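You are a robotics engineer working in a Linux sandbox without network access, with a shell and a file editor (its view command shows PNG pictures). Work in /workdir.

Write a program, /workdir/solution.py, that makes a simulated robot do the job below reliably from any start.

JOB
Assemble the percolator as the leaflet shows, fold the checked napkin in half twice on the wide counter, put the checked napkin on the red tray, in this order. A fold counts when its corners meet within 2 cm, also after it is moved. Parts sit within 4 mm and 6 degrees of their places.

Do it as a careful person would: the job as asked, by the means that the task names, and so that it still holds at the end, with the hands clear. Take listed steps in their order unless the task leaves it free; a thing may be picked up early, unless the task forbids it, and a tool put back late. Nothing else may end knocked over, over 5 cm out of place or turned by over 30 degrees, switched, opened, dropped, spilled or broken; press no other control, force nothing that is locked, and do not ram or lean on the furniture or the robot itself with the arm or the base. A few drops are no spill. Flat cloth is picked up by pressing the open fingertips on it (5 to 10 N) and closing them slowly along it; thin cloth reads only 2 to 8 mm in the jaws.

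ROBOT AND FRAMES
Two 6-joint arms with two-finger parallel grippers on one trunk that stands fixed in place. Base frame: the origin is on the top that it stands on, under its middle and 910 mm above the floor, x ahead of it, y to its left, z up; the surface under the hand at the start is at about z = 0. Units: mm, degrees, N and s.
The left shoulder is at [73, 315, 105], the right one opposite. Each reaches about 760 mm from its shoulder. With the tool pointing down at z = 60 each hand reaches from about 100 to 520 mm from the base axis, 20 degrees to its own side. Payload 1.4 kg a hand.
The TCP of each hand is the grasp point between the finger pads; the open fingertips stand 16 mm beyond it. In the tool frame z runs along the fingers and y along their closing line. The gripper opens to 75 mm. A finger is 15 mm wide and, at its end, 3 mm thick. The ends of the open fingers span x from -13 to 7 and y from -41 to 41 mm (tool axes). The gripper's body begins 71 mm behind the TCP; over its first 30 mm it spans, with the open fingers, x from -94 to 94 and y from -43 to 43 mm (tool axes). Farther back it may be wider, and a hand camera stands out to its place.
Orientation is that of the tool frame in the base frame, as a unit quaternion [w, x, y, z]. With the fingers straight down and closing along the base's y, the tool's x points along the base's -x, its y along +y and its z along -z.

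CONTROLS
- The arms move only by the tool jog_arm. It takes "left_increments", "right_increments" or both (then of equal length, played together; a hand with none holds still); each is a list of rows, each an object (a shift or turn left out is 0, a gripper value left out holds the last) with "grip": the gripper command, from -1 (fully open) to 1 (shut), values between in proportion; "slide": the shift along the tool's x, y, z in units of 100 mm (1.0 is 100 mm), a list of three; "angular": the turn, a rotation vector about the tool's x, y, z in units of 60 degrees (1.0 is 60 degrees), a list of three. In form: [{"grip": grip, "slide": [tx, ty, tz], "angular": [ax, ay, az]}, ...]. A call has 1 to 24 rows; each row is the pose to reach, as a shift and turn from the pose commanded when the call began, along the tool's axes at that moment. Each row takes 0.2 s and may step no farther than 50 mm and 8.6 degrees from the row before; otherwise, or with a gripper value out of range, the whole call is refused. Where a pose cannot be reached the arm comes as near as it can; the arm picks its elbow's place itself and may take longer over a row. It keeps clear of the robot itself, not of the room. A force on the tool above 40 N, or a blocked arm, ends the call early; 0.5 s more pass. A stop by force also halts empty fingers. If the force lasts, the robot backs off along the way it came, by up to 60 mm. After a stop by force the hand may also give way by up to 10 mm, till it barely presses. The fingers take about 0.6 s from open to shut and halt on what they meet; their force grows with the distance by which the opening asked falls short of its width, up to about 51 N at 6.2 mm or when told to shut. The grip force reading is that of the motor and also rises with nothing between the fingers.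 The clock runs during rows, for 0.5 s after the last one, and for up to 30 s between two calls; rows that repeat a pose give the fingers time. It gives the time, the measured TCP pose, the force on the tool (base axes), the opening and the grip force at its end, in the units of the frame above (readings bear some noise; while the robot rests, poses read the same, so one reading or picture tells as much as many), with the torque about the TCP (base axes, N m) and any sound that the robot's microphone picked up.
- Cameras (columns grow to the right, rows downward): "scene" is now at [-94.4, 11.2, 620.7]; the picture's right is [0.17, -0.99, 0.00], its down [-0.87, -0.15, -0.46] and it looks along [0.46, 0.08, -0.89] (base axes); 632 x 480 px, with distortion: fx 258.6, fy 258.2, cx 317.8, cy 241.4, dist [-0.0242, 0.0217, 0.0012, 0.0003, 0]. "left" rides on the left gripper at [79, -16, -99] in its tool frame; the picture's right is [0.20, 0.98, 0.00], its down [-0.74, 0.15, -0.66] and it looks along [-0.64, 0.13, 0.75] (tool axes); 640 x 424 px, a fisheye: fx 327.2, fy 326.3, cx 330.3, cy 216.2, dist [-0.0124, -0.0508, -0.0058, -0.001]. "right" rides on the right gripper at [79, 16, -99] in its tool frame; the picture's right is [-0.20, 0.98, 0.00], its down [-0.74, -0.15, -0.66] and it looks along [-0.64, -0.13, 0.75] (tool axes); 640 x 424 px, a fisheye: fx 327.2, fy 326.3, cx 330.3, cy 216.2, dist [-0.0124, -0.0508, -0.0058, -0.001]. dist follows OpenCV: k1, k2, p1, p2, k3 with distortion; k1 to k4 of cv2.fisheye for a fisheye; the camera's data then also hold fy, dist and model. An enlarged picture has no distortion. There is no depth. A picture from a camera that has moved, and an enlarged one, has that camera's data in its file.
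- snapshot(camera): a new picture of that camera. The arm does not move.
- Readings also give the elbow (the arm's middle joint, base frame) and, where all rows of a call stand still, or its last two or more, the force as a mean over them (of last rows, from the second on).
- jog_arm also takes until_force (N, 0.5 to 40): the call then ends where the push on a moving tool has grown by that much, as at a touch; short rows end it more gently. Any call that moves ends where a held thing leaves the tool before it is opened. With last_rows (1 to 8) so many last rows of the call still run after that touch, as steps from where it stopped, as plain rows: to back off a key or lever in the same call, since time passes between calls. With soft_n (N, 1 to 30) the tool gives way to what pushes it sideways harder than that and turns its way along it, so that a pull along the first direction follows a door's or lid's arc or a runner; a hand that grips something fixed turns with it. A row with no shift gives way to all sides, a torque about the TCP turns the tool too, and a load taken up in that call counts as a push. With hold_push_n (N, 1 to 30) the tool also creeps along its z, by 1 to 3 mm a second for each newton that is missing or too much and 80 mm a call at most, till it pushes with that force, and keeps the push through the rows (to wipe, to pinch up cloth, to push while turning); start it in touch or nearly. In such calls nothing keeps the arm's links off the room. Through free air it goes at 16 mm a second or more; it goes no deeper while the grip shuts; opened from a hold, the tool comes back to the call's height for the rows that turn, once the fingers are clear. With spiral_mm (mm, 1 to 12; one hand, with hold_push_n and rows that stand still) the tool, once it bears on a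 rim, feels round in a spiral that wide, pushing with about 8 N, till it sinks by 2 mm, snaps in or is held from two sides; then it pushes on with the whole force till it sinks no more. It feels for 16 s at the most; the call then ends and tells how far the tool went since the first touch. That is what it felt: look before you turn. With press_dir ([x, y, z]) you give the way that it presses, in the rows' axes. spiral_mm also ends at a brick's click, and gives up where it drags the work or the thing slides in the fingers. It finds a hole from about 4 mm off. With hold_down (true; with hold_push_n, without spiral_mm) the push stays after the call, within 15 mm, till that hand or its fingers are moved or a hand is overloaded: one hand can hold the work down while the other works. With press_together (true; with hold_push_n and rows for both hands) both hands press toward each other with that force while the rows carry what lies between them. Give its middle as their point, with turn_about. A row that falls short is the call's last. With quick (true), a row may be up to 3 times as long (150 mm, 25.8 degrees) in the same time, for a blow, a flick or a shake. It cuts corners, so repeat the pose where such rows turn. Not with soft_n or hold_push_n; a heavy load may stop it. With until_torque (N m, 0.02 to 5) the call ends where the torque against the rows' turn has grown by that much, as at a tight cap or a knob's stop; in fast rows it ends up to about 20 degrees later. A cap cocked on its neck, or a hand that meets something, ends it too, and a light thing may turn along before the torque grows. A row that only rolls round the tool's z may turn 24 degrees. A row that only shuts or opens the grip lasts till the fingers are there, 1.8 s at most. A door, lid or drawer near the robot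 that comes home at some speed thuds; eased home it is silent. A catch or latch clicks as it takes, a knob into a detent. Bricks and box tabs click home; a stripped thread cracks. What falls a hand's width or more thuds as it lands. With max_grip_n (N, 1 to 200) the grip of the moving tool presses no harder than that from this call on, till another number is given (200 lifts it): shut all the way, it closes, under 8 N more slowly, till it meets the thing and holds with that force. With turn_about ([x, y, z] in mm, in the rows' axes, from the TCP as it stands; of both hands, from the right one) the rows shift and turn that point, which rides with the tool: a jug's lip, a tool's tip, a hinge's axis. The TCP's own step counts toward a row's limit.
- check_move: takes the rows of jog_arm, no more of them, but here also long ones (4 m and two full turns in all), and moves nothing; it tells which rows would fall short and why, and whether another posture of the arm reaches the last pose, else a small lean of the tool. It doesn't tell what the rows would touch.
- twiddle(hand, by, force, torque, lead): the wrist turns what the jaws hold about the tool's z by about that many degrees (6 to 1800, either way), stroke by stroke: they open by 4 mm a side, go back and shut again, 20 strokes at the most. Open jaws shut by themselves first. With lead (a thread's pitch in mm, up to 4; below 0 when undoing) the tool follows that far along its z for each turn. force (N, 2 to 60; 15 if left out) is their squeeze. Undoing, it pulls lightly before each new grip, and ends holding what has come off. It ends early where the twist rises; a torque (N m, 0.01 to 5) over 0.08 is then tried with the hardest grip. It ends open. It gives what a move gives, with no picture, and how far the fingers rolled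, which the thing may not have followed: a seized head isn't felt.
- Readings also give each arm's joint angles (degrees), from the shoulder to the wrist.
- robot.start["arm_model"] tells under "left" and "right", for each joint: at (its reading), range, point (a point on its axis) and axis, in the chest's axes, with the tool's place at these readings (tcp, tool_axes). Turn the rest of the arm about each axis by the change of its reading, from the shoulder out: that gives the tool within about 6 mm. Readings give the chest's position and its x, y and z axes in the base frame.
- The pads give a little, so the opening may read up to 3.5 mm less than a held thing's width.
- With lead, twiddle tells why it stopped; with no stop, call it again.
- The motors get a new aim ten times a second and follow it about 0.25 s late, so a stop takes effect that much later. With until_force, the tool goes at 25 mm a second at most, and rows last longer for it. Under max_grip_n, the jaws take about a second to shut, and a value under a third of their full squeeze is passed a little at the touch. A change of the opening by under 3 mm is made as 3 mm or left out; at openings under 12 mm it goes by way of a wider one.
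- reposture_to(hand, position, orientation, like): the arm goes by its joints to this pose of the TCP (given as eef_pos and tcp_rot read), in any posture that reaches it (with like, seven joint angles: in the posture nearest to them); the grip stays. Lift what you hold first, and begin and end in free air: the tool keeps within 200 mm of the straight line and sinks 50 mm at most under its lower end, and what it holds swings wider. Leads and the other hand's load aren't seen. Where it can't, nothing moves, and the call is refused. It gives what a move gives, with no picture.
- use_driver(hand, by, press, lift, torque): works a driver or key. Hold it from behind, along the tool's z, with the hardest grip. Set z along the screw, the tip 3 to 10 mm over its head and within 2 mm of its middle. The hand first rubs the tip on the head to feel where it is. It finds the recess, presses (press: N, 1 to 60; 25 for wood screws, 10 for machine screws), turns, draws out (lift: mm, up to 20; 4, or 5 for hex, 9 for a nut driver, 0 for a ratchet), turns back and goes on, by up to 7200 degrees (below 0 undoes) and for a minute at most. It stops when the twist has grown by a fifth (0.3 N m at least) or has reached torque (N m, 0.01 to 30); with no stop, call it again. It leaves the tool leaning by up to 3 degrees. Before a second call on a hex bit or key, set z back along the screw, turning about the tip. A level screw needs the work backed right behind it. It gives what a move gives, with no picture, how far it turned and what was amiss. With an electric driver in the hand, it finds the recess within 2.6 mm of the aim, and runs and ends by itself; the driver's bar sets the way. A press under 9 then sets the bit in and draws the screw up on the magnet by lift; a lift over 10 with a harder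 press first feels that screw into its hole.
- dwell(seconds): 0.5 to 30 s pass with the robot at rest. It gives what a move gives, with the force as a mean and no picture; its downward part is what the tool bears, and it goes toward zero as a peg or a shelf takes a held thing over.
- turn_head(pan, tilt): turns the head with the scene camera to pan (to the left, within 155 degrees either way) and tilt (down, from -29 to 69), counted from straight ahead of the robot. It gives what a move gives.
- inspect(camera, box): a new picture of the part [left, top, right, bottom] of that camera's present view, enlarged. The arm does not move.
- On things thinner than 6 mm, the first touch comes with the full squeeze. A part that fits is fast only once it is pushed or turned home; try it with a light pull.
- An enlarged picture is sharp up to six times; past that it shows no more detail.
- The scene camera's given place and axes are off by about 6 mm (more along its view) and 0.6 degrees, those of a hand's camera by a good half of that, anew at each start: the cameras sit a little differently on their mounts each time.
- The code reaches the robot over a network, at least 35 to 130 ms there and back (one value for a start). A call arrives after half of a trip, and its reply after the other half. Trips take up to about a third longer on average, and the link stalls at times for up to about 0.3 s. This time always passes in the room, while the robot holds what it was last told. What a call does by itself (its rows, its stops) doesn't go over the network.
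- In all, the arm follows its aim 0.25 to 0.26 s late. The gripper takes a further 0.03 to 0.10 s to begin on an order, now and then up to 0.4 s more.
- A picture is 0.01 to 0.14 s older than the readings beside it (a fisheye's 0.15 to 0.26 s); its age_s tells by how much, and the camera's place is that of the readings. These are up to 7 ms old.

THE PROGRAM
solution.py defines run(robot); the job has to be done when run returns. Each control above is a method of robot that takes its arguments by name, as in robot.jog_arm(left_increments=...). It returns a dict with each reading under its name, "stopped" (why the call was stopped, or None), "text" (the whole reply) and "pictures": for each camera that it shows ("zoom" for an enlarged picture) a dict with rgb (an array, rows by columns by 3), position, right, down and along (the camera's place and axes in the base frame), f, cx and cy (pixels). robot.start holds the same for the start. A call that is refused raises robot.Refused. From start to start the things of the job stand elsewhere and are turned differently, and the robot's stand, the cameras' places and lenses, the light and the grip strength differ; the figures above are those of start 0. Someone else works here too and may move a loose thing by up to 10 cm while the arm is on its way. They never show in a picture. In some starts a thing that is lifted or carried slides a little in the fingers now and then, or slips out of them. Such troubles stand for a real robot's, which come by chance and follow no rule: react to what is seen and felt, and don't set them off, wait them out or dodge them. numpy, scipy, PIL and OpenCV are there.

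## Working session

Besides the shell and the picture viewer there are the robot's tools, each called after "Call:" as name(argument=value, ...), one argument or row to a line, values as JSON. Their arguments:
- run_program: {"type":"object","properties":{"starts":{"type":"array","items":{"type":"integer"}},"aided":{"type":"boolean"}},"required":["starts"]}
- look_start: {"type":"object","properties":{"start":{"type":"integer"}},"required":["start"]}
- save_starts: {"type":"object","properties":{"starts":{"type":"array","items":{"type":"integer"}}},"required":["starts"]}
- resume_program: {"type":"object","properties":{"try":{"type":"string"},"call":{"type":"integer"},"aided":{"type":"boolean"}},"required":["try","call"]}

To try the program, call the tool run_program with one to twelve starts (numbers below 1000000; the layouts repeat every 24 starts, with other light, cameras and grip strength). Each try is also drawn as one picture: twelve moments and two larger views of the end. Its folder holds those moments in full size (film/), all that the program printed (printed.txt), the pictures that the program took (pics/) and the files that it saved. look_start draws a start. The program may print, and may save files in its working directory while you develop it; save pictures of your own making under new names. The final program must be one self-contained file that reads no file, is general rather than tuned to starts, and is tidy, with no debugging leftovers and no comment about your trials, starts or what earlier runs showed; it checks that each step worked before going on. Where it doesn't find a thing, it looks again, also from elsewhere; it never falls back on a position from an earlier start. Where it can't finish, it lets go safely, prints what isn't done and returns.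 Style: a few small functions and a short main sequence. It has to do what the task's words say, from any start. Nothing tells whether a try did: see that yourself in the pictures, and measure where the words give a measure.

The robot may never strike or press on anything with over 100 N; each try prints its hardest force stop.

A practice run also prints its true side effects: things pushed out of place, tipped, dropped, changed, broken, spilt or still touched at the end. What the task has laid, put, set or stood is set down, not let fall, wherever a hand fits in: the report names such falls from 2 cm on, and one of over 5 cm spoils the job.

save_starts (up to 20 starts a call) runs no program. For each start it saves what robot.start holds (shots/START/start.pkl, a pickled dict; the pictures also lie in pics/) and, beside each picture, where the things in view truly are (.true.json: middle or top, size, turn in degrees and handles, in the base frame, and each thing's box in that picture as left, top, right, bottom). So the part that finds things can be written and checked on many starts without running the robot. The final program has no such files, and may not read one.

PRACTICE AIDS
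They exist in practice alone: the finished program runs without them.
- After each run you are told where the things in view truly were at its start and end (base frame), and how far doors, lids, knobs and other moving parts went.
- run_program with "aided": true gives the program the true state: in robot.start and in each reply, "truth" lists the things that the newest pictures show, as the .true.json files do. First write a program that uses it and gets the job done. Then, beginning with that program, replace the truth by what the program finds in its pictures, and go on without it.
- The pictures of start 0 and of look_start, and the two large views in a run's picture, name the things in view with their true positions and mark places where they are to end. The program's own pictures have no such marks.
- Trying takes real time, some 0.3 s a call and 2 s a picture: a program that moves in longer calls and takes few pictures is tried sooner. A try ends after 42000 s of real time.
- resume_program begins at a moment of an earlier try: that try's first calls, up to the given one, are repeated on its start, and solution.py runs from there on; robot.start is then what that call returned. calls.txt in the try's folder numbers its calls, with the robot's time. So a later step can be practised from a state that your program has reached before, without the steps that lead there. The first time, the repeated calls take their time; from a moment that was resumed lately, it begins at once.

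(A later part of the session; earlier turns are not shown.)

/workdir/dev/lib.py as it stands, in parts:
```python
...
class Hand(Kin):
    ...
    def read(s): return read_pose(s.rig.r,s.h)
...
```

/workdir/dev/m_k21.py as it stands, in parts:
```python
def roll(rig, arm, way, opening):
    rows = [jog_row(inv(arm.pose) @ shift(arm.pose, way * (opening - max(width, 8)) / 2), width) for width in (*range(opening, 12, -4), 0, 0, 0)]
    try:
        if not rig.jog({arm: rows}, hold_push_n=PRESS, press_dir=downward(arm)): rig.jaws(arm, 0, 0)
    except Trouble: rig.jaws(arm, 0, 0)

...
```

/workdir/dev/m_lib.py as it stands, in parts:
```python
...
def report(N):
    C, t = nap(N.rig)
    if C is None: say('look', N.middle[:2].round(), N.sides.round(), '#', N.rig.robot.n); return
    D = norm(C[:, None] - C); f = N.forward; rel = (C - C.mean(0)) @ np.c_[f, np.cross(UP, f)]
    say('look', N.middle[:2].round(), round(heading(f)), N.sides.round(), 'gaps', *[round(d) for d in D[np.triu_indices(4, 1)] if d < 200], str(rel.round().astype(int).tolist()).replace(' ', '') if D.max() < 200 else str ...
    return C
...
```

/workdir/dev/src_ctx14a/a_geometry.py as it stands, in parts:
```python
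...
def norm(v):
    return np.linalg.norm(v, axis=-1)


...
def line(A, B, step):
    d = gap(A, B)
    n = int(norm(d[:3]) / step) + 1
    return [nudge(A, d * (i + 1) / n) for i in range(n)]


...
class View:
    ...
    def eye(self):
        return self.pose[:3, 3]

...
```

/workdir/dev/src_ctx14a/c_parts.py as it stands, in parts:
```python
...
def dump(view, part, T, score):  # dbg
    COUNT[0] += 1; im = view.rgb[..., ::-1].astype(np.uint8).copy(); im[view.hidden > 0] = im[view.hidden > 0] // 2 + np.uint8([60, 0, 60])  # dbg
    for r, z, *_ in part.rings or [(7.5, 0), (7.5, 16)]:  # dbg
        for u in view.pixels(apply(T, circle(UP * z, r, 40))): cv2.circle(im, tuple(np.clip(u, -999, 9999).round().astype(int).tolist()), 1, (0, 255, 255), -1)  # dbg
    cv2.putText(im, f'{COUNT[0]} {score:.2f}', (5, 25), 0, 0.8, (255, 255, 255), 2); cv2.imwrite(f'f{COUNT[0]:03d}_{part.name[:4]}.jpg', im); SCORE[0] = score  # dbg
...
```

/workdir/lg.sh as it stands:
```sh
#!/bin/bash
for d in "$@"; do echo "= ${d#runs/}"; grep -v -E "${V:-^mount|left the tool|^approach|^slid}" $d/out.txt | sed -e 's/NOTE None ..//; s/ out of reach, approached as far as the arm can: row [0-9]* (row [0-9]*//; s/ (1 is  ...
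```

View /workdir/pics/m.png

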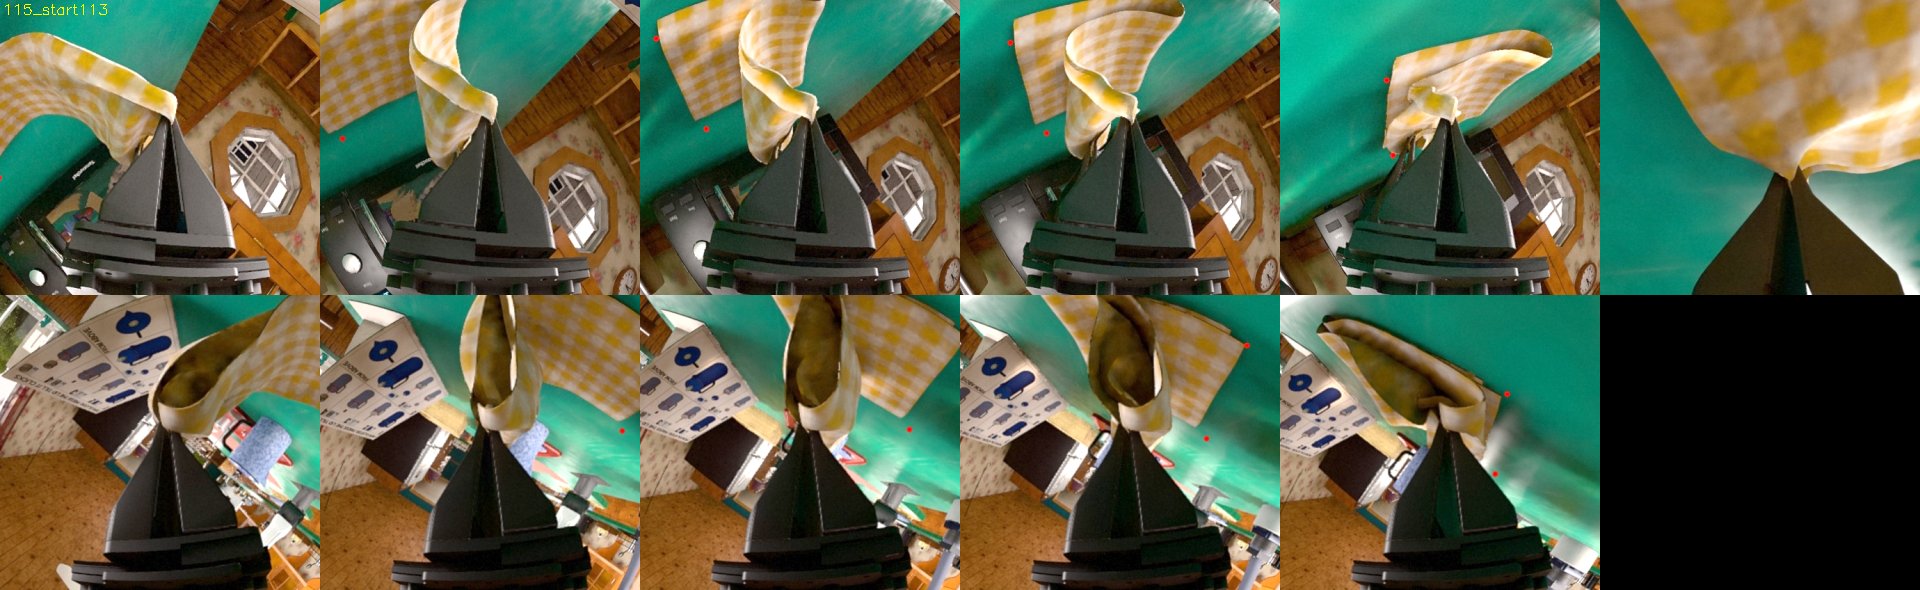

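```bash
cd /workdir && cat runs/115_start113/out.txt | cut -c1-220; ls runs/115_start113; nproc; which gcc g++ cc clang; python3 -c "import mujoco" ; python3 -c "import numba"; cat tags.py lg2.sh
```

```text
arr 284 -156 7 18 > 295 -160 0 22
touch right 2.19
scrape [-3, 7, -6, 44] 2.10 [[-20,-7,16],[-9,-6,2]]
cal l [-11. 4. 6. -2. 0. 1.] 0.40 0.99
touch left 4.91
scrape [-3, 3, -6, 35] 1.80
held [[5,36,4],[17,25,16],[319,-10,0],[330,-7,1]] [21 36 7] # 53
left 0.84 0.00
trk 156 hand [-13,1,21] corner [-9,2] w 171 16
trk 120 hand [-11,2,21] corner [-8,5] w 186 15
trk 109 hand [-10,-1,20] corner [-8,4] w 187 14
trk 99 hand [-9,1,20] corner [-8,4] w 186 15
trk 71 hand [-8,-1,19] corner [-6,6] w 185 15
trk 21 hand [-5,-1,16] corner [-5,6] w 185 15
down [[138,15,14],[146,-5,22],[150,-47,0],[160,-44,0]] [140 -5 18] # 88
NOTE stopped in row 2 (left hand): the force on the tool passed its limit at 60 N (the readings are from after the stop); the commanded []
FAILED stopped in row 2 (left hand): the force on the tool passed its limit at 60 N (the readings are from after the stop); the commanded pose is now the measured one
asm.txt
calls.txt
f001_pot.jpg
film
film.png
out.txt
pics
printed.txt
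s001_look.jpg
s019_a.jpg
s025_b.jpg
s028_c.jpg
s043_a.jpg
s049_b.jpg
s052_c.jpg
s053_p.jpg
s056_p.jpg
s058_p.jpg
s061_L.jpg
s062_R.jpg
s066_L.jpg
s067_R.jpg
s071_L.jpg
s072_R.jpg
s076_L.jpg
s077_R.jpg
s081_L.jpg
s082_R.jpg
s084_L.jpg
s085_R.jpg
solution.py
2
import cv2,numpy as np,sys,glob
# tags.py "a b c:0 c:1" size dirs
tags=sys.argv[1].split(); S=int(sys.argv[2]); rows=[]
def g(im): return (255*(im/max(np.percentile(im,99),1)).clip(0,1)**.75).astype(np.uint8)
for d in sys.argv[3:]:
    ims=[]
    for t in tags:
        t,_,i=t.partition(':')
        try: im=cv2.imread(sorted(glob.glob(f'{d}/s*_{t}.jpg'))[int(i or -1)])
        except: im=np.zeros((480,632,3),np.uint8)
        im=im[60:400,130:498] if t=='look' else im[60:440,110:522] if im.shape[0]==480 else im[:,90:550]
        ims.append(cv2.resize(g(im),(S,S*12//13),interpolation=cv2.INTER_AREA))
    r=np.hstack(ims); cv2.putText(r,d[5:],(2,14),0,.5,(0,255,255),1)
    n=-(-len(tags)*S//1950); k=-(-len(tags)//n); r=np.hstack([r,np.zeros((r.shape[0],(k*n-len(tags))*S,3),np.uint8)]); rows+=np.split(r,n,1)
cv2.imwrite('pics/m.png',np.vstack(rows))
#!/bin/bash
V='^mount|left the tool|^approach|^touch|^lane|^slid|gaps z|^level|^pinch|^cal'"$X" ./lg.sh "$@" | sed -E 's/\.([] ])/\1/g; s/\[ /[/g'which: no gcc in (/usr/local/sbin:/usr/local/bin:/usr/sbin:/usr/bin:/sbin:/bin)
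which: no g++ in (/usr/local/sbin:/usr/local/bin:/usr/sbin:/usr/bin:/sbin:/bin)
which: no cc in (/usr/local/sbin:/usr/local/bin:/usr/sbin:/usr/bin:/sbin:/bin)
which: no clang in (/usr/local/sbin:/usr/local/bin:/usr/sbin:/usr/bin:/sbin:/bin)
Traceback (most recent call last):
  File "<string>", line 1, in <module>
    import numba
ModuleNotFoundError: No module named 'numba'
```

```bash
cd /workdir && python3 -c "import mujoco; print(mujoco.__version__)"; python3 -m pip list 2>/dev/null | head -60; free -g | head -2; lscpu | grep -E 'Model name|MHz'; ls dev | tr '\n' ' '
```

```text
3.10.0
               total        used        free      shared  buff/cache   available
Mem:               3           0           3           0           0           3
__pycache__ asm.py base.py build.py cal.pkl cal0.pkl cal1.pkl cal2.pkl cal4.pkl cal_0.pkl cal_1.pkl cal_101.pkl cal_113.pkl cal_12.pkl cal_125.pkl cal_14.pkl cal_17.pkl cal_19.pkl cal_2.pkl cal_23.pkl cal_28.pkl cal_29.pkl cal_3.pkl cal_4.pkl cal_41.pkl cal_42.pkl cal_51.pkl cal_53.pkl cal_7.pkl cal_75.pkl cal_77.pkl cal_8.pkl cal_89.pkl cal_9.pkl cal_90.pkl cal_99.pkl calls.py cam.py dims.py ed.py errs.py f_hem.py fing.py held_113.pkl held_2.pkl held_23.pkl held_7.pkl held_8.pkl kin.py layouts.py lib.py m_asm.py m_c1.py m_c2.py m_f1.py m_f2.py m_k1.py m_k10.py m_k11.py m_k12.py m_k13.py m_k14.py m_k15.py m_k16.py m_k17.py m_k18.py m_k19.py m_k2.py m_k20.py m_k21.py m_k22.py m_k23.py m_k24.py m_k25.py m_k26.py m_k3.py m_k4.py m_k5.py m_k6.py m_k7.py m_k8.py m_k9.py m_lib.py m_p1.py m_t.py off.py ov.py parts.py play.py pnp.pkl pnp.py pnp2.pkl pnp2.py reg.pkl reg.py rig.py rings.py src src_ctx12a src_ctx13a src_ctx14a src_ctx5 src_ctx7a src_ctx8a src_ctx8b src_ctx9a t1.py t10.py t11.py t2.py t3.py t4.py t5.py t6.py t7.py t8.py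 t9.py tune.py tune2.py bash: lscpu: command not found
```

```bash
mkdir -p /workdir/dev/sim && cd /workdir/dev/sim && cat > t0.py <<'E'
import mujoco, numpy as np, time, sys
def xml(dt=.002, solver='CG', young=3e4, extra='', table='plane'):
    return f'''<mujoco><option timestep="{dt}" solver="{solver}" tolerance="1e-6" iterations="50" integrator="implicitfast" jacobian="sparse"/><size memory="200M"/>
<worldbody><geom type="plane" size="1 1 .1" friction="0.5"/>
<flexcomp name="c" type="grid" count="19 19 1" spacing=".019 .019 .019" pos="0 0 .001" radius=".0005" mass=".02" dim="2">
<edge equality="true"/><contact selfcollide="auto" friction="0.5" solref=".004 1" {extra}/><elasticity young="{young}" poisson="0" thickness=".001" elastic2d="bend" damping="0"/>
</flexcomp></worldbody></mujoco>'''
for solver in ('CG','Newton'):
    m = mujoco.MjModel.from_xml_string(xml(solver=solver)); d = mujoco.MjData(m)
    t=time.time(); mujoco.mj_step(m,d,200); print(solver, (time.time()-t)/200*1e3,'ms', d.ncon, d.flexvert_xpos[:,2].min(), d.flexvert_xpos[:,2].max())
E
python3 t0.py; grep -h '^look' ../../runs/103_start1/out.txt ../../runs/103_start113/out.txt | cut -c1-150; for g in egl osmesa; do MUJOCO_GL=$g python3 -c "
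import mujoco
m=mujoco.MjModel.from_xml_string('<mujoco/>'); r=mujoco.Renderer(m); print('ok')" 2>&1 | tail -1; done
```

```text
CG 1.7034339904785156 ms 50 -0.015136001347592694 0.0007063968263146101
Newton 5.174087285995483 ms 50 -0.015154469595581196 0.0008376540648604364
look [ 387. -235.] 8 [340. 339.] gaps z 3 # 13
look [ 394. -232.] 5 [337. 334.] gaps z 5 # 32
look [ 397. -233.] 4 [337. 333.] gaps z 5 # 48
look [ 351. -249.] 5 [161. 342.] gaps 8 9 [[-3,-9],[-1,-8]] z 17 # 83
look [ 294. -207.] 3 [340. 164.] gaps 10 8 [[-8,2],[-9,-3]] z 18 # 136
look [ 351. -214.] 8 [164. 165.] gaps 16 7 10 9 18 12 [[-6,-2],[10,0],[1,0],[-4,1]] z 37 # 223
look [ 349. -212.] 10 [162. 168.] gaps 16 7 10 9 18 12 [[-6,-2],[10,0],[1,0],[-4,1]] z 37 # 225
look [411. -76.] -39 [166. 164.] gaps 15 7 11 9 22 16 [[0,-4],[0,11],[-2,2],[2,-8]] z 37 # 257
look [422. 46.] 4 [176. 156.] gaps 15 8 10 8 21 15 [[1,-5],[0,10],[-2,2],[1,-8]] z 37 # 307
look [438. 37.] 5 [175. 158.] gaps 15 8 11 8 22 16 [[1,-5],[-1,11],[-2,3],[2,-9]] z 36 # 326
look [358. 288.] 29 [167. 161.] gaps 9 10 20 1 15 14 [[8,3],[-1,2],[-1,1],[-6,-6]] z 44 # 347
look [332. 301.] 3 [160. 168.] gaps 9 10 19 1 14 14 [[7,4],[-1,1],[-2,1],[-5,-6]] z 44 # 378
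look [ 414. -177.] 11 [350. 350.] gaps z 3 # 13
look [ 398. -198.] 15 [346. 348.] gaps z 4 # 48
look [ 345. -171.] 2 [171. 350.] gaps 10 7 [[-3,-6],[-3,-10]] z 17 # 81
look [ 285. -156.] 8 [342. 173.] gaps 10 7 [[-6,4],[-10,2]] z 17 # 122
look [ 315. -167.] 7 [174. 173.] gaps 16 8 9 7 22 15 [[-3,3],[10,-4],[4,-1],[-11,2]] z 23 # 213
look [ 314. -166.] 7 [173. 170.] gaps 16 8 9 7 22 15 [[-3,3],[10,-4],[4,-1],[-11,2]] z 23 # 215
look [219. -85.] 16 [170. 172.] gaps 16 9 9 7 23 16 [[-3,2],[11,-4],[4,-1],[-11,3]] z 23 # 247
look [172. 91.] -44 [168. 171.] gaps 16 9 8 6 22 16 [[-2,-4],[4,10],[1,5],[-3,-11]] z 23 # 296
look [152. 101.] -32 [164. 171.] gaps 15 8 9 7 22 16 [[-2,-3],[4,10],[1,4],[-3,-11]] z 22 # 329
look [369. 378.] -32 [169. 191.] gaps 19 24 30 5 11 6 [[9,15],[1,-1],[-3,-4],[-7,-9]] z 48 # 348
look [347. 338.] -3 [180. 166.] gaps 24 28 35 5 12 7 [[20,5],[-1,-2],[-6,-2],[-13,-1]] z 35 # 388
AttributeError: 'NoneType' object has no attribute 'eglQueryString'
AttributeError: 'NoneType' object has no attribute 'glGetError'
```

```bash
cd /workdir/dev/sim && cat > cl.py <<'E'
"""My own rough model of the napkin (mm outside, m inside)."""
import mujoco, numpy as np, cv2, time, pickle
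from scipy.spatial.transform import Rotation as Ro
N=19; S=19.05
idx=lambda i,j:i*N+j
def tris(i0,i1,j0,j1):
    T=[]
    for i in range(i0,i1):
        for j in range(j0,j1):
            a,b,c,d=idx(i,j),idx(i+1,j),idx(i+1,j+1),idx(i,j+1)
            T+= [(a,b,c),(a,c,d)] if (i+j)%2 else [(a,b,d),(b,c,d)]
    return np.array(T)
TR=tris(0,N-1,0,N-1)
def rest(seed=0,wave=1):
    u,v=np.meshgrid(np.linspace(-1,1,N),np.linspace(-1,1,N),indexing='ij'); r=np.random.default_rng(seed)
    P=np.dstack([u*9*S+wave*2*np.sin(3*v+u*2+r.uniform(0,6)),v*9*S+wave*2*np.sin(3*u-v*2+r.uniform(0,6)),0*u+1]).reshape(-1,3); return P
def model(Lb=12,mu=.5,muc=.5,R=.001,dt=.002,patch=6,damp=25,seed=0,it=30):
    P=rest(seed)/1000; M=.02; mv=M/N/N; w=M*9.81/.343**2; B=w*(Lb/1000)**3; t=.001; E=12*B/t**3
    f=lambda a:' '.join(map(str,np.ravel(a)))
    wt=np.ones((N,N)); wt[[0,-1]]*=.5; wt[:,[0,-1]]*=.5; wt=wt.ravel()*M/wt.sum()
    bodies=''.join(f'<body name="v{k}" pos="{f(p)}"><inertial pos="0 0 0" mass="{wt[k]}" diaginertia="1e-9 1e-9 1e-9"/>'+''.join(f'<joint type="slide" axis="{f(a)}" damping="{damp*wt[k]}"/>' for a in np.eye(3))+f'<geom size="{R}" contype="1" conaffinity="0" friction="{mu}"/></body>' for k,p in enumerate(P))
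    fl=f'<flex name="s" dim="2" radius="{R}" body="{" ".join(f"v{k}" for k in range(N*N))}" element="{f(TR)}"><contact contype="0" conaffinity="0" selfcollide="none"/><elasticity young="{E}" poisson="0" thickness="{t}" elastic2d="bend"/></flex>'
    for i in range(0,N-1,patch):
        for j in range(0,N-1,patch):
            T=tris(i,min(i+patch,N-1),j,min(j+patch,N-1)); vs,e=np.unique(T,return_inverse=True)
            fl+=f'<flex dim="2" radius="{R}" body="{" ".join(f"v{k}" for k in vs)}" element="{f(e)}"><contact contype="2" conaffinity="2" selfcollide="bvh" internal="false" friction="{muc}" solref=".004 1"/></flex>'
    hands=''.join(f'<body name="f{h}{s}" mocap="true" pos="{h} {s} 2"><geom type="box" size=".0075 .0015 .03" pos="0 0 -.03" contype="0" conaffinity="2" friction=".6" priority="1" solref=".004 1"/></body>' for h in (0,1) for s in (0,1))
    pins=''.join(f'<body name="m{k}" mocap="true"/>' for k in range(24)); eq=''.join(f'<connect name="e{k}" body1="v0" body2="m{k}" anchor="0 0 0" active="false" solref=".004 1" solimp=".99 .99 .001"/>' for k in range(24))
    return mujoco.MjModel.from_xml_string(f'''<mujoco><option timestep="{dt}" solver="CG" tolerance="1e-6" iterations="{it}" ls_iterations="8" jacobian="sparse" cone="elliptic" impratio="3"/><size memory="200M"/><default><geom solref=".004 1"/></default>
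<worldbody><geom type="plane" size="1 1 .1" friction="{mu}" contype="0" conaffinity="1"/>{bodies}{hands}{pins}</worldbody><deformable>{fl}</deformable><equality>{eq}<flex flex="s" solref=".004 1" solimp=".97 .99 .001"/></equality></mujoco>''')
class Sim:
    def __init__(s,X=None,**k):
        s.m=model(**k); s.d=mujoco.MjData(s.m); s.P=rest(k.get('seed',0)); s.held={}; s.frames=[]; s.T=[None,None]; s.w=[None,None]
        if X is not None: s.d.qpos[:]=(X-s.P).ravel()/1000
        s.m.eq_data[:24]=0
    @property
    def X(s): return s.P+s.d.qpos.reshape(-1,3)*1000
    def grab(s,h,vs,T):
        s.T[h]=T
        for n,v in enumerate(vs):
            k=h*12+n; s.m.eq_obj1id[k]=v+1; s.d.eq_active[k]=1; s.held[k]=T[:3,:3].T@(s.X[v]-T[:3,3]); s.d.mocap_pos[4+k]=s.X[v]/1000
    def free(s,h):
        for k in range(h*12,h*12+12): s.d.eq_active[k]=0; s.held.pop(k,0)
    def wait(s,t): mujoco.mj_step(s.m,s.d,int(t/s.m.opt.timestep))
    def go(s,Ts,speed=150,w=None):
        A=list(s.T); W=list(s.w); D={h:(T[:3,3]-A[h][:3,3],Ro.from_matrix(T[:3,:3]@A[h][:3,:3].T).as_rotvec()) for h,T in enumerate(Ts) if T is not None}
        n=int(max(max(np.linalg.norm(p),np.linalg.norm(r)*35) for p,r in D.values())/speed/s.m.opt.timestep)+1
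        for i in range(1,n+1):
            for h,(p,r) in D.items():
                T=np.eye(4); T[:3,:3]=Ro.from_rotvec(r*i/n).as_matrix()@A[h][:3,:3]; T[:3,3]=A[h][:3,3]+p*i/n; s.T[h]=T
                if w is not None: s.w[h]=W[h]+(w-W[h])*i/n
                if s.w[h] is not None:
                    for q,sg in enumerate((-1,1)): s.d.mocap_pos[2*h+q]=(T[:3,3]+T[:3,1]*sg*(s.w[h]/2+1.5))/1000; s.d.mocap_quat[2*h+q]=np.roll(Ro.from_matrix(T[:3,:3]).as_quat(),1)
            for k,p in s.held.items(): T=s.T[k//12]; s.d.mocap_pos[4+k]=(T[:3,:3]@p+T[:3,3])/1000
            mujoco.mj_step(s.m,s.d)
    def snap(s): s.frames.append((s.X.copy(),[None if T is None else T.copy() for T in s.T]))
def draw(X,Ts,az,el,c=None,size=240,scale=.62):
    c=X.mean(0) if c is None else np.array(c); a,e=np.radians([az,el]); f=-np.array([np.cos(a)*np.cos(e),np.sin(a)*np.cos(e),np.sin(e)]); r=np.array([-np.sin(a),np.cos(a),0]); dn=np.cross(f,r)
    H=size*3//4; pr=lambda p:(((p-c)@np.c_[r,dn])*scale*2*size/240+[size,H]).astype(np.int32)
    im=np.full((2*H,2*size,3),235,np.uint8); V=X[TR]; n=np.cross(V[:,1]-V[:,0],V[:,2]-V[:,0]); n/=np.linalg.norm(n,axis=1)[:,None]
    for v in V: cv2.fillConvexPoly(im,pr(v*[1,1,0]),(200,200,200))
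    zb=np.full(im.shape[:2],1e9); yy,xx=np.mgrid[:2*H,:2*size]; k=scale*2*size/240
    for t,v,nn in zip(TR,V,n):
        q=pr(v); lo=np.maximum(q.min(0),0); hi=np.minimum(q.max(0)+1,[2*size,2*H])
        if (hi<=lo).any() or abs(nn@f)<.02: continue
        sl=np.s_[lo[1]:hi[1],lo[0]:hi[0]]; m=np.zeros(zb[sl].shape,np.uint8); cv2.fillConvexPoly(m,q-lo,1)
        z=((v[0]-c)@nn-(xx[sl]-size)/k*(r@nn)-(yy[sl]-H)/k*(dn@nn))/(f@nn); dz=(v-c)@f; z=z.clip(dz.min(),dz.max()); m=(m>0)&(z<zb[sl]); zb[sl][m]=z[m]
        i,j=(t//N).min(),(t%N).min(); col=np.array((60,190,250) if i<9 else (240,150,90))*(.45+.55*abs(nn@[.3,.3,.9]))*(1-.12*((i+j)%2))*(1 if j<9 else .8); im[sl][m]=col
    for T in Ts:
        if T is not None: p=T[:3,3]; cv2.line(im,pr(p),pr(p-T[:3,2]*50),(0,0,0),4); cv2.line(im,pr(p-T[:3,2]*50),pr(p-T[:3,2]*50+T[:3,0]*20),(0,0,200),3)
    return cv2.resize(im,(size,H),interpolation=cv2.INTER_AREA)
def sheet(rows,path='/workdir/pics/m.png'):
    W=max(map(len,rows)); cv2.imwrite(path,np.vstack([np.hstack(r+[0*r[0]]*(W-len(r))) for r in rows]))
def pose(p,R=np.diag([-1.,1,-1])): T=np.eye(4); T[:3,:3]=R; T[:3,3]=p; return T
E
cat > t1.py <<'E'
from cl import *
import sys
Lb=float(sys.argv[1]); s=Sim(Lb=Lb); X=s.X; t=time.time()
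a,b=idx(18,0),idx(18,18)
s.grab(0,[idx(18,j) for j in range(0,10)],pose(X[a])); s.grab(1,[idx(18,j) for j in range(10,19)],pose(X[b]))
for th in np.linspace(0,np.pi,9)[1:]:
    d=np.array([171*np.cos(th)-171,0,130*np.sin(th)+3]); s.go([pose(X[a]+d),pose(X[b]+d)],200); s.snap()
s.free(0); s.free(1); s.wait(.5); s.snap(); print(time.time()-t,s.d.time,s.d.ncon,s.X[:,2].max(),s.X[a]-s.X[0])
pickle.dump(s.X,open(f'strip{int(Lb)}.pkl','wb'))
print(s.X.reshape(19,19,3)[6:14,9][:,[0,2]].round().tolist())
sheet([[draw(*f,-120,30) for f in s.frames[::2]]])
E
python3 t1.py 12
```

```text
3.42897891998291 2.881999999999904 589 19.285820645743502 [-3.48140396 -0.29938288  1.92205764]
[[-55.0, 1.0], [-36.0, 1.0], [-17.0, 1.0], [-1.0, 10.0], [-19.0, 6.0], [-38.0, 3.0], [-57.0, 3.0], [-76.0, 3.0]]WARNING: flex '' is not rigid and has no equality constraints or passive forces
Element name '', id 1, line 2

WARNING: flex '' is not rigid and has no equality constraints or passive forces
Element name '', id 2, line 2

WARNING: flex '' is not rigid and has no equality constraints or passive forces
Element name '', id 3, line 2

WARNING: flex '' is not rigid and has no equality constraints or passive forces
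Element name '', id 4, line 2

WARNING: flex '' is not rigid and has no equality constraints or passive forces
Element name '', id 5, line 2

WARNING: flex '' is not rigid and has no equality constraints or passive forces
Element name '', id 6, line 2

WARNING: flex '' is not rigid and has no equality constraints or passive forces
Element name '', id 7, line 2

WARNING: flex '' is not rigid and has no equality constraints or passive forces
Element name '', id 8, line 2

WARNING: flex '' is not rigid and has no equality constraints or passive forces
Element name '', id 9, line 2
```

View /workdir/pics/m.png

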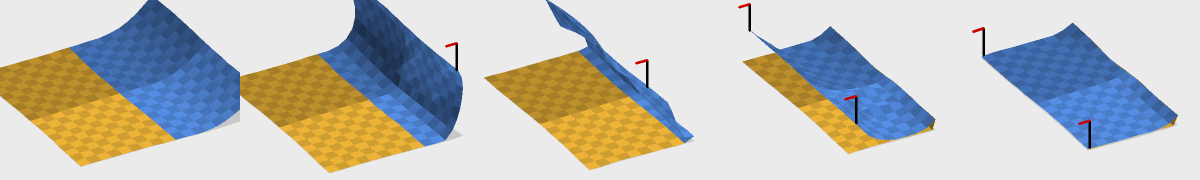

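```bash
cd /workdir/dev/sim && python3 - <<'E'
s=open('cl.py').read()
s=s.replace('import mujoco, numpy as np, cv2, time, pickle','import mujoco, numpy as np, cv2, time, pickle, warnings\nmujoco.set_mju_user_warning(lambda m:None); warnings.simplefilter("ignore")')
s=s.replace("seed=0,it=30):","seed=0,it=30,skip=0,shear=0):")
s=s.replace("    for i in range(0,N-1,patch):\n","""    G=np.arange(N*N).reshape(N,N); allv=' '.join(f'v{k}' for k in range(N*N)); pairs=lambda *ab:np.vstack([np.c_[a.ravel(),b.ravel()] for a,b in ab])
    rods=lambda name,e,k:f'<flex name="{name}" dim="1" radius="{R}" body="{allv}" element="{f(e)}"><contact contype="0" conaffinity="0" selfcollide="none"/><edge stiffness="{k}"/></flex>'
    if skip: fl+=rods('k',pairs((G[2:],G[:-2]),(G[:,2:],G[:,:-2])),skip)
    if shear: fl+=rods('g',pairs((G[1:],G[:-1]),(G[:,1:],G[:,:-1])),0)+rods('d',pairs((G[1:,1:],G[:-1,:-1]),(G[1:,:-1],G[:-1,1:])),shear)
    for i in range(0,N-1,patch):
""")
s=s.replace('<flex flex="s"','''<flex flex="{'g' if shear else 's'}"''')
open('cl.py','w').write(s)
s=open('t1.py').read().replace("Lb=float(sys.argv[1]); s=Sim(Lb=Lb)","k=eval('dict('+sys.argv[1]+')'); Lb=k['Lb']; s=Sim(**k)")
s=s.replace("print(time.time()-t,s.d.time,s.d.ncon,s.X[:,2].max(),s.X[a]-s.X[0])","print(k,round(time.time()-t),s.X[:,2].max().round(),(s.X[a]-s.X[0]).round(),end=' ')").replace(".round().tolist()",".round().astype(int).tolist()")
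open('t1.py','w').write(s)
E
for a in Lb=16 Lb=20 Lb=8,skip=.05 Lb=8,skip=.15 Lb=8,skip=.4 Lb=8,skip=.15,shear=1; do python3 t1.py $a 2>&1 | tail -1; done
```

```text
{'Lb': 16} 3 19.0 [-3. -0.  2.] [[-55, 1], [-36, 1], [-17, 1], [-1, 9], [-19, 6], [-38, 3], [-57, 3], [-76, 3]]
{'Lb': 20} 3 18.0 [-2. -0.  2.] [[-55, 1], [-36, 1], [-18, 1], [0, 7], [-19, 6], [-37, 3], [-56, 3], [-75, 3]]
{'Lb': 8, 'skip': 0.05} 3 20.0 [-3. -1.  2.] [[-54, 1], [-36, 1], [-17, 1], [-3, 13], [-21, 13], [-38, 4], [-57, 3], [-76, 3]]
{'Lb': 8, 'skip': 0.15} 3 26.0 [-4. -0.  2.] [[-54, 1], [-36, 1], [-17, 1], [-8, 17], [-26, 24], [-40, 11], [-57, 3], [-76, 3]]
{'Lb': 8, 'skip': 0.4} 3 30.0 [-3. -0.  2.] [[-54, 1], [-36, 1], [-17, 1], [-10, 18], [-26, 28], [-43, 20], [-57, 7], [-75, 3]]
{'Lb': 8, 'skip': 0.15, 'shear': 1} 3 25.0 [-6. -0.  2.] [[-54, 1], [-36, 1], [-17, 1], [-10, 18], [-28, 23], [-41, 10], [-58, 3], [-77, 3]]
```

```bash
cd /workdir && python3 - <<'E'
import cv2,numpy as np,glob
fs=['runs/115_start113/s084_L.jpg','runs/115_start113/s085_R.jpg','runs/115_start113/s043_a.jpg','runs/115_start113/s001_look.jpg']+sorted(glob.glob('runs/103_start113/s*_look.jpg'))[5:6]+sorted(glob.glob('runs/103_start1/s*_look.jpg'))[6:7]
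ims=[cv2.resize(cv2.imread(f),(600,420)) for f in fs]; print(fs)
cv2.imwrite('pics/m.png',np.vstack([np.hstack(ims[:3]),np.hstack(ims[3:])]))
E
```

```text
['runs/115_start113/s084_L.jpg', 'runs/115_start113/s085_R.jpg', 'runs/115_start113/s043_a.jpg', 'runs/115_start113/s001_look.jpg', 'runs/103_start113/s213_look.jpg', 'runs/103_start1/s223_look.jpg']
```

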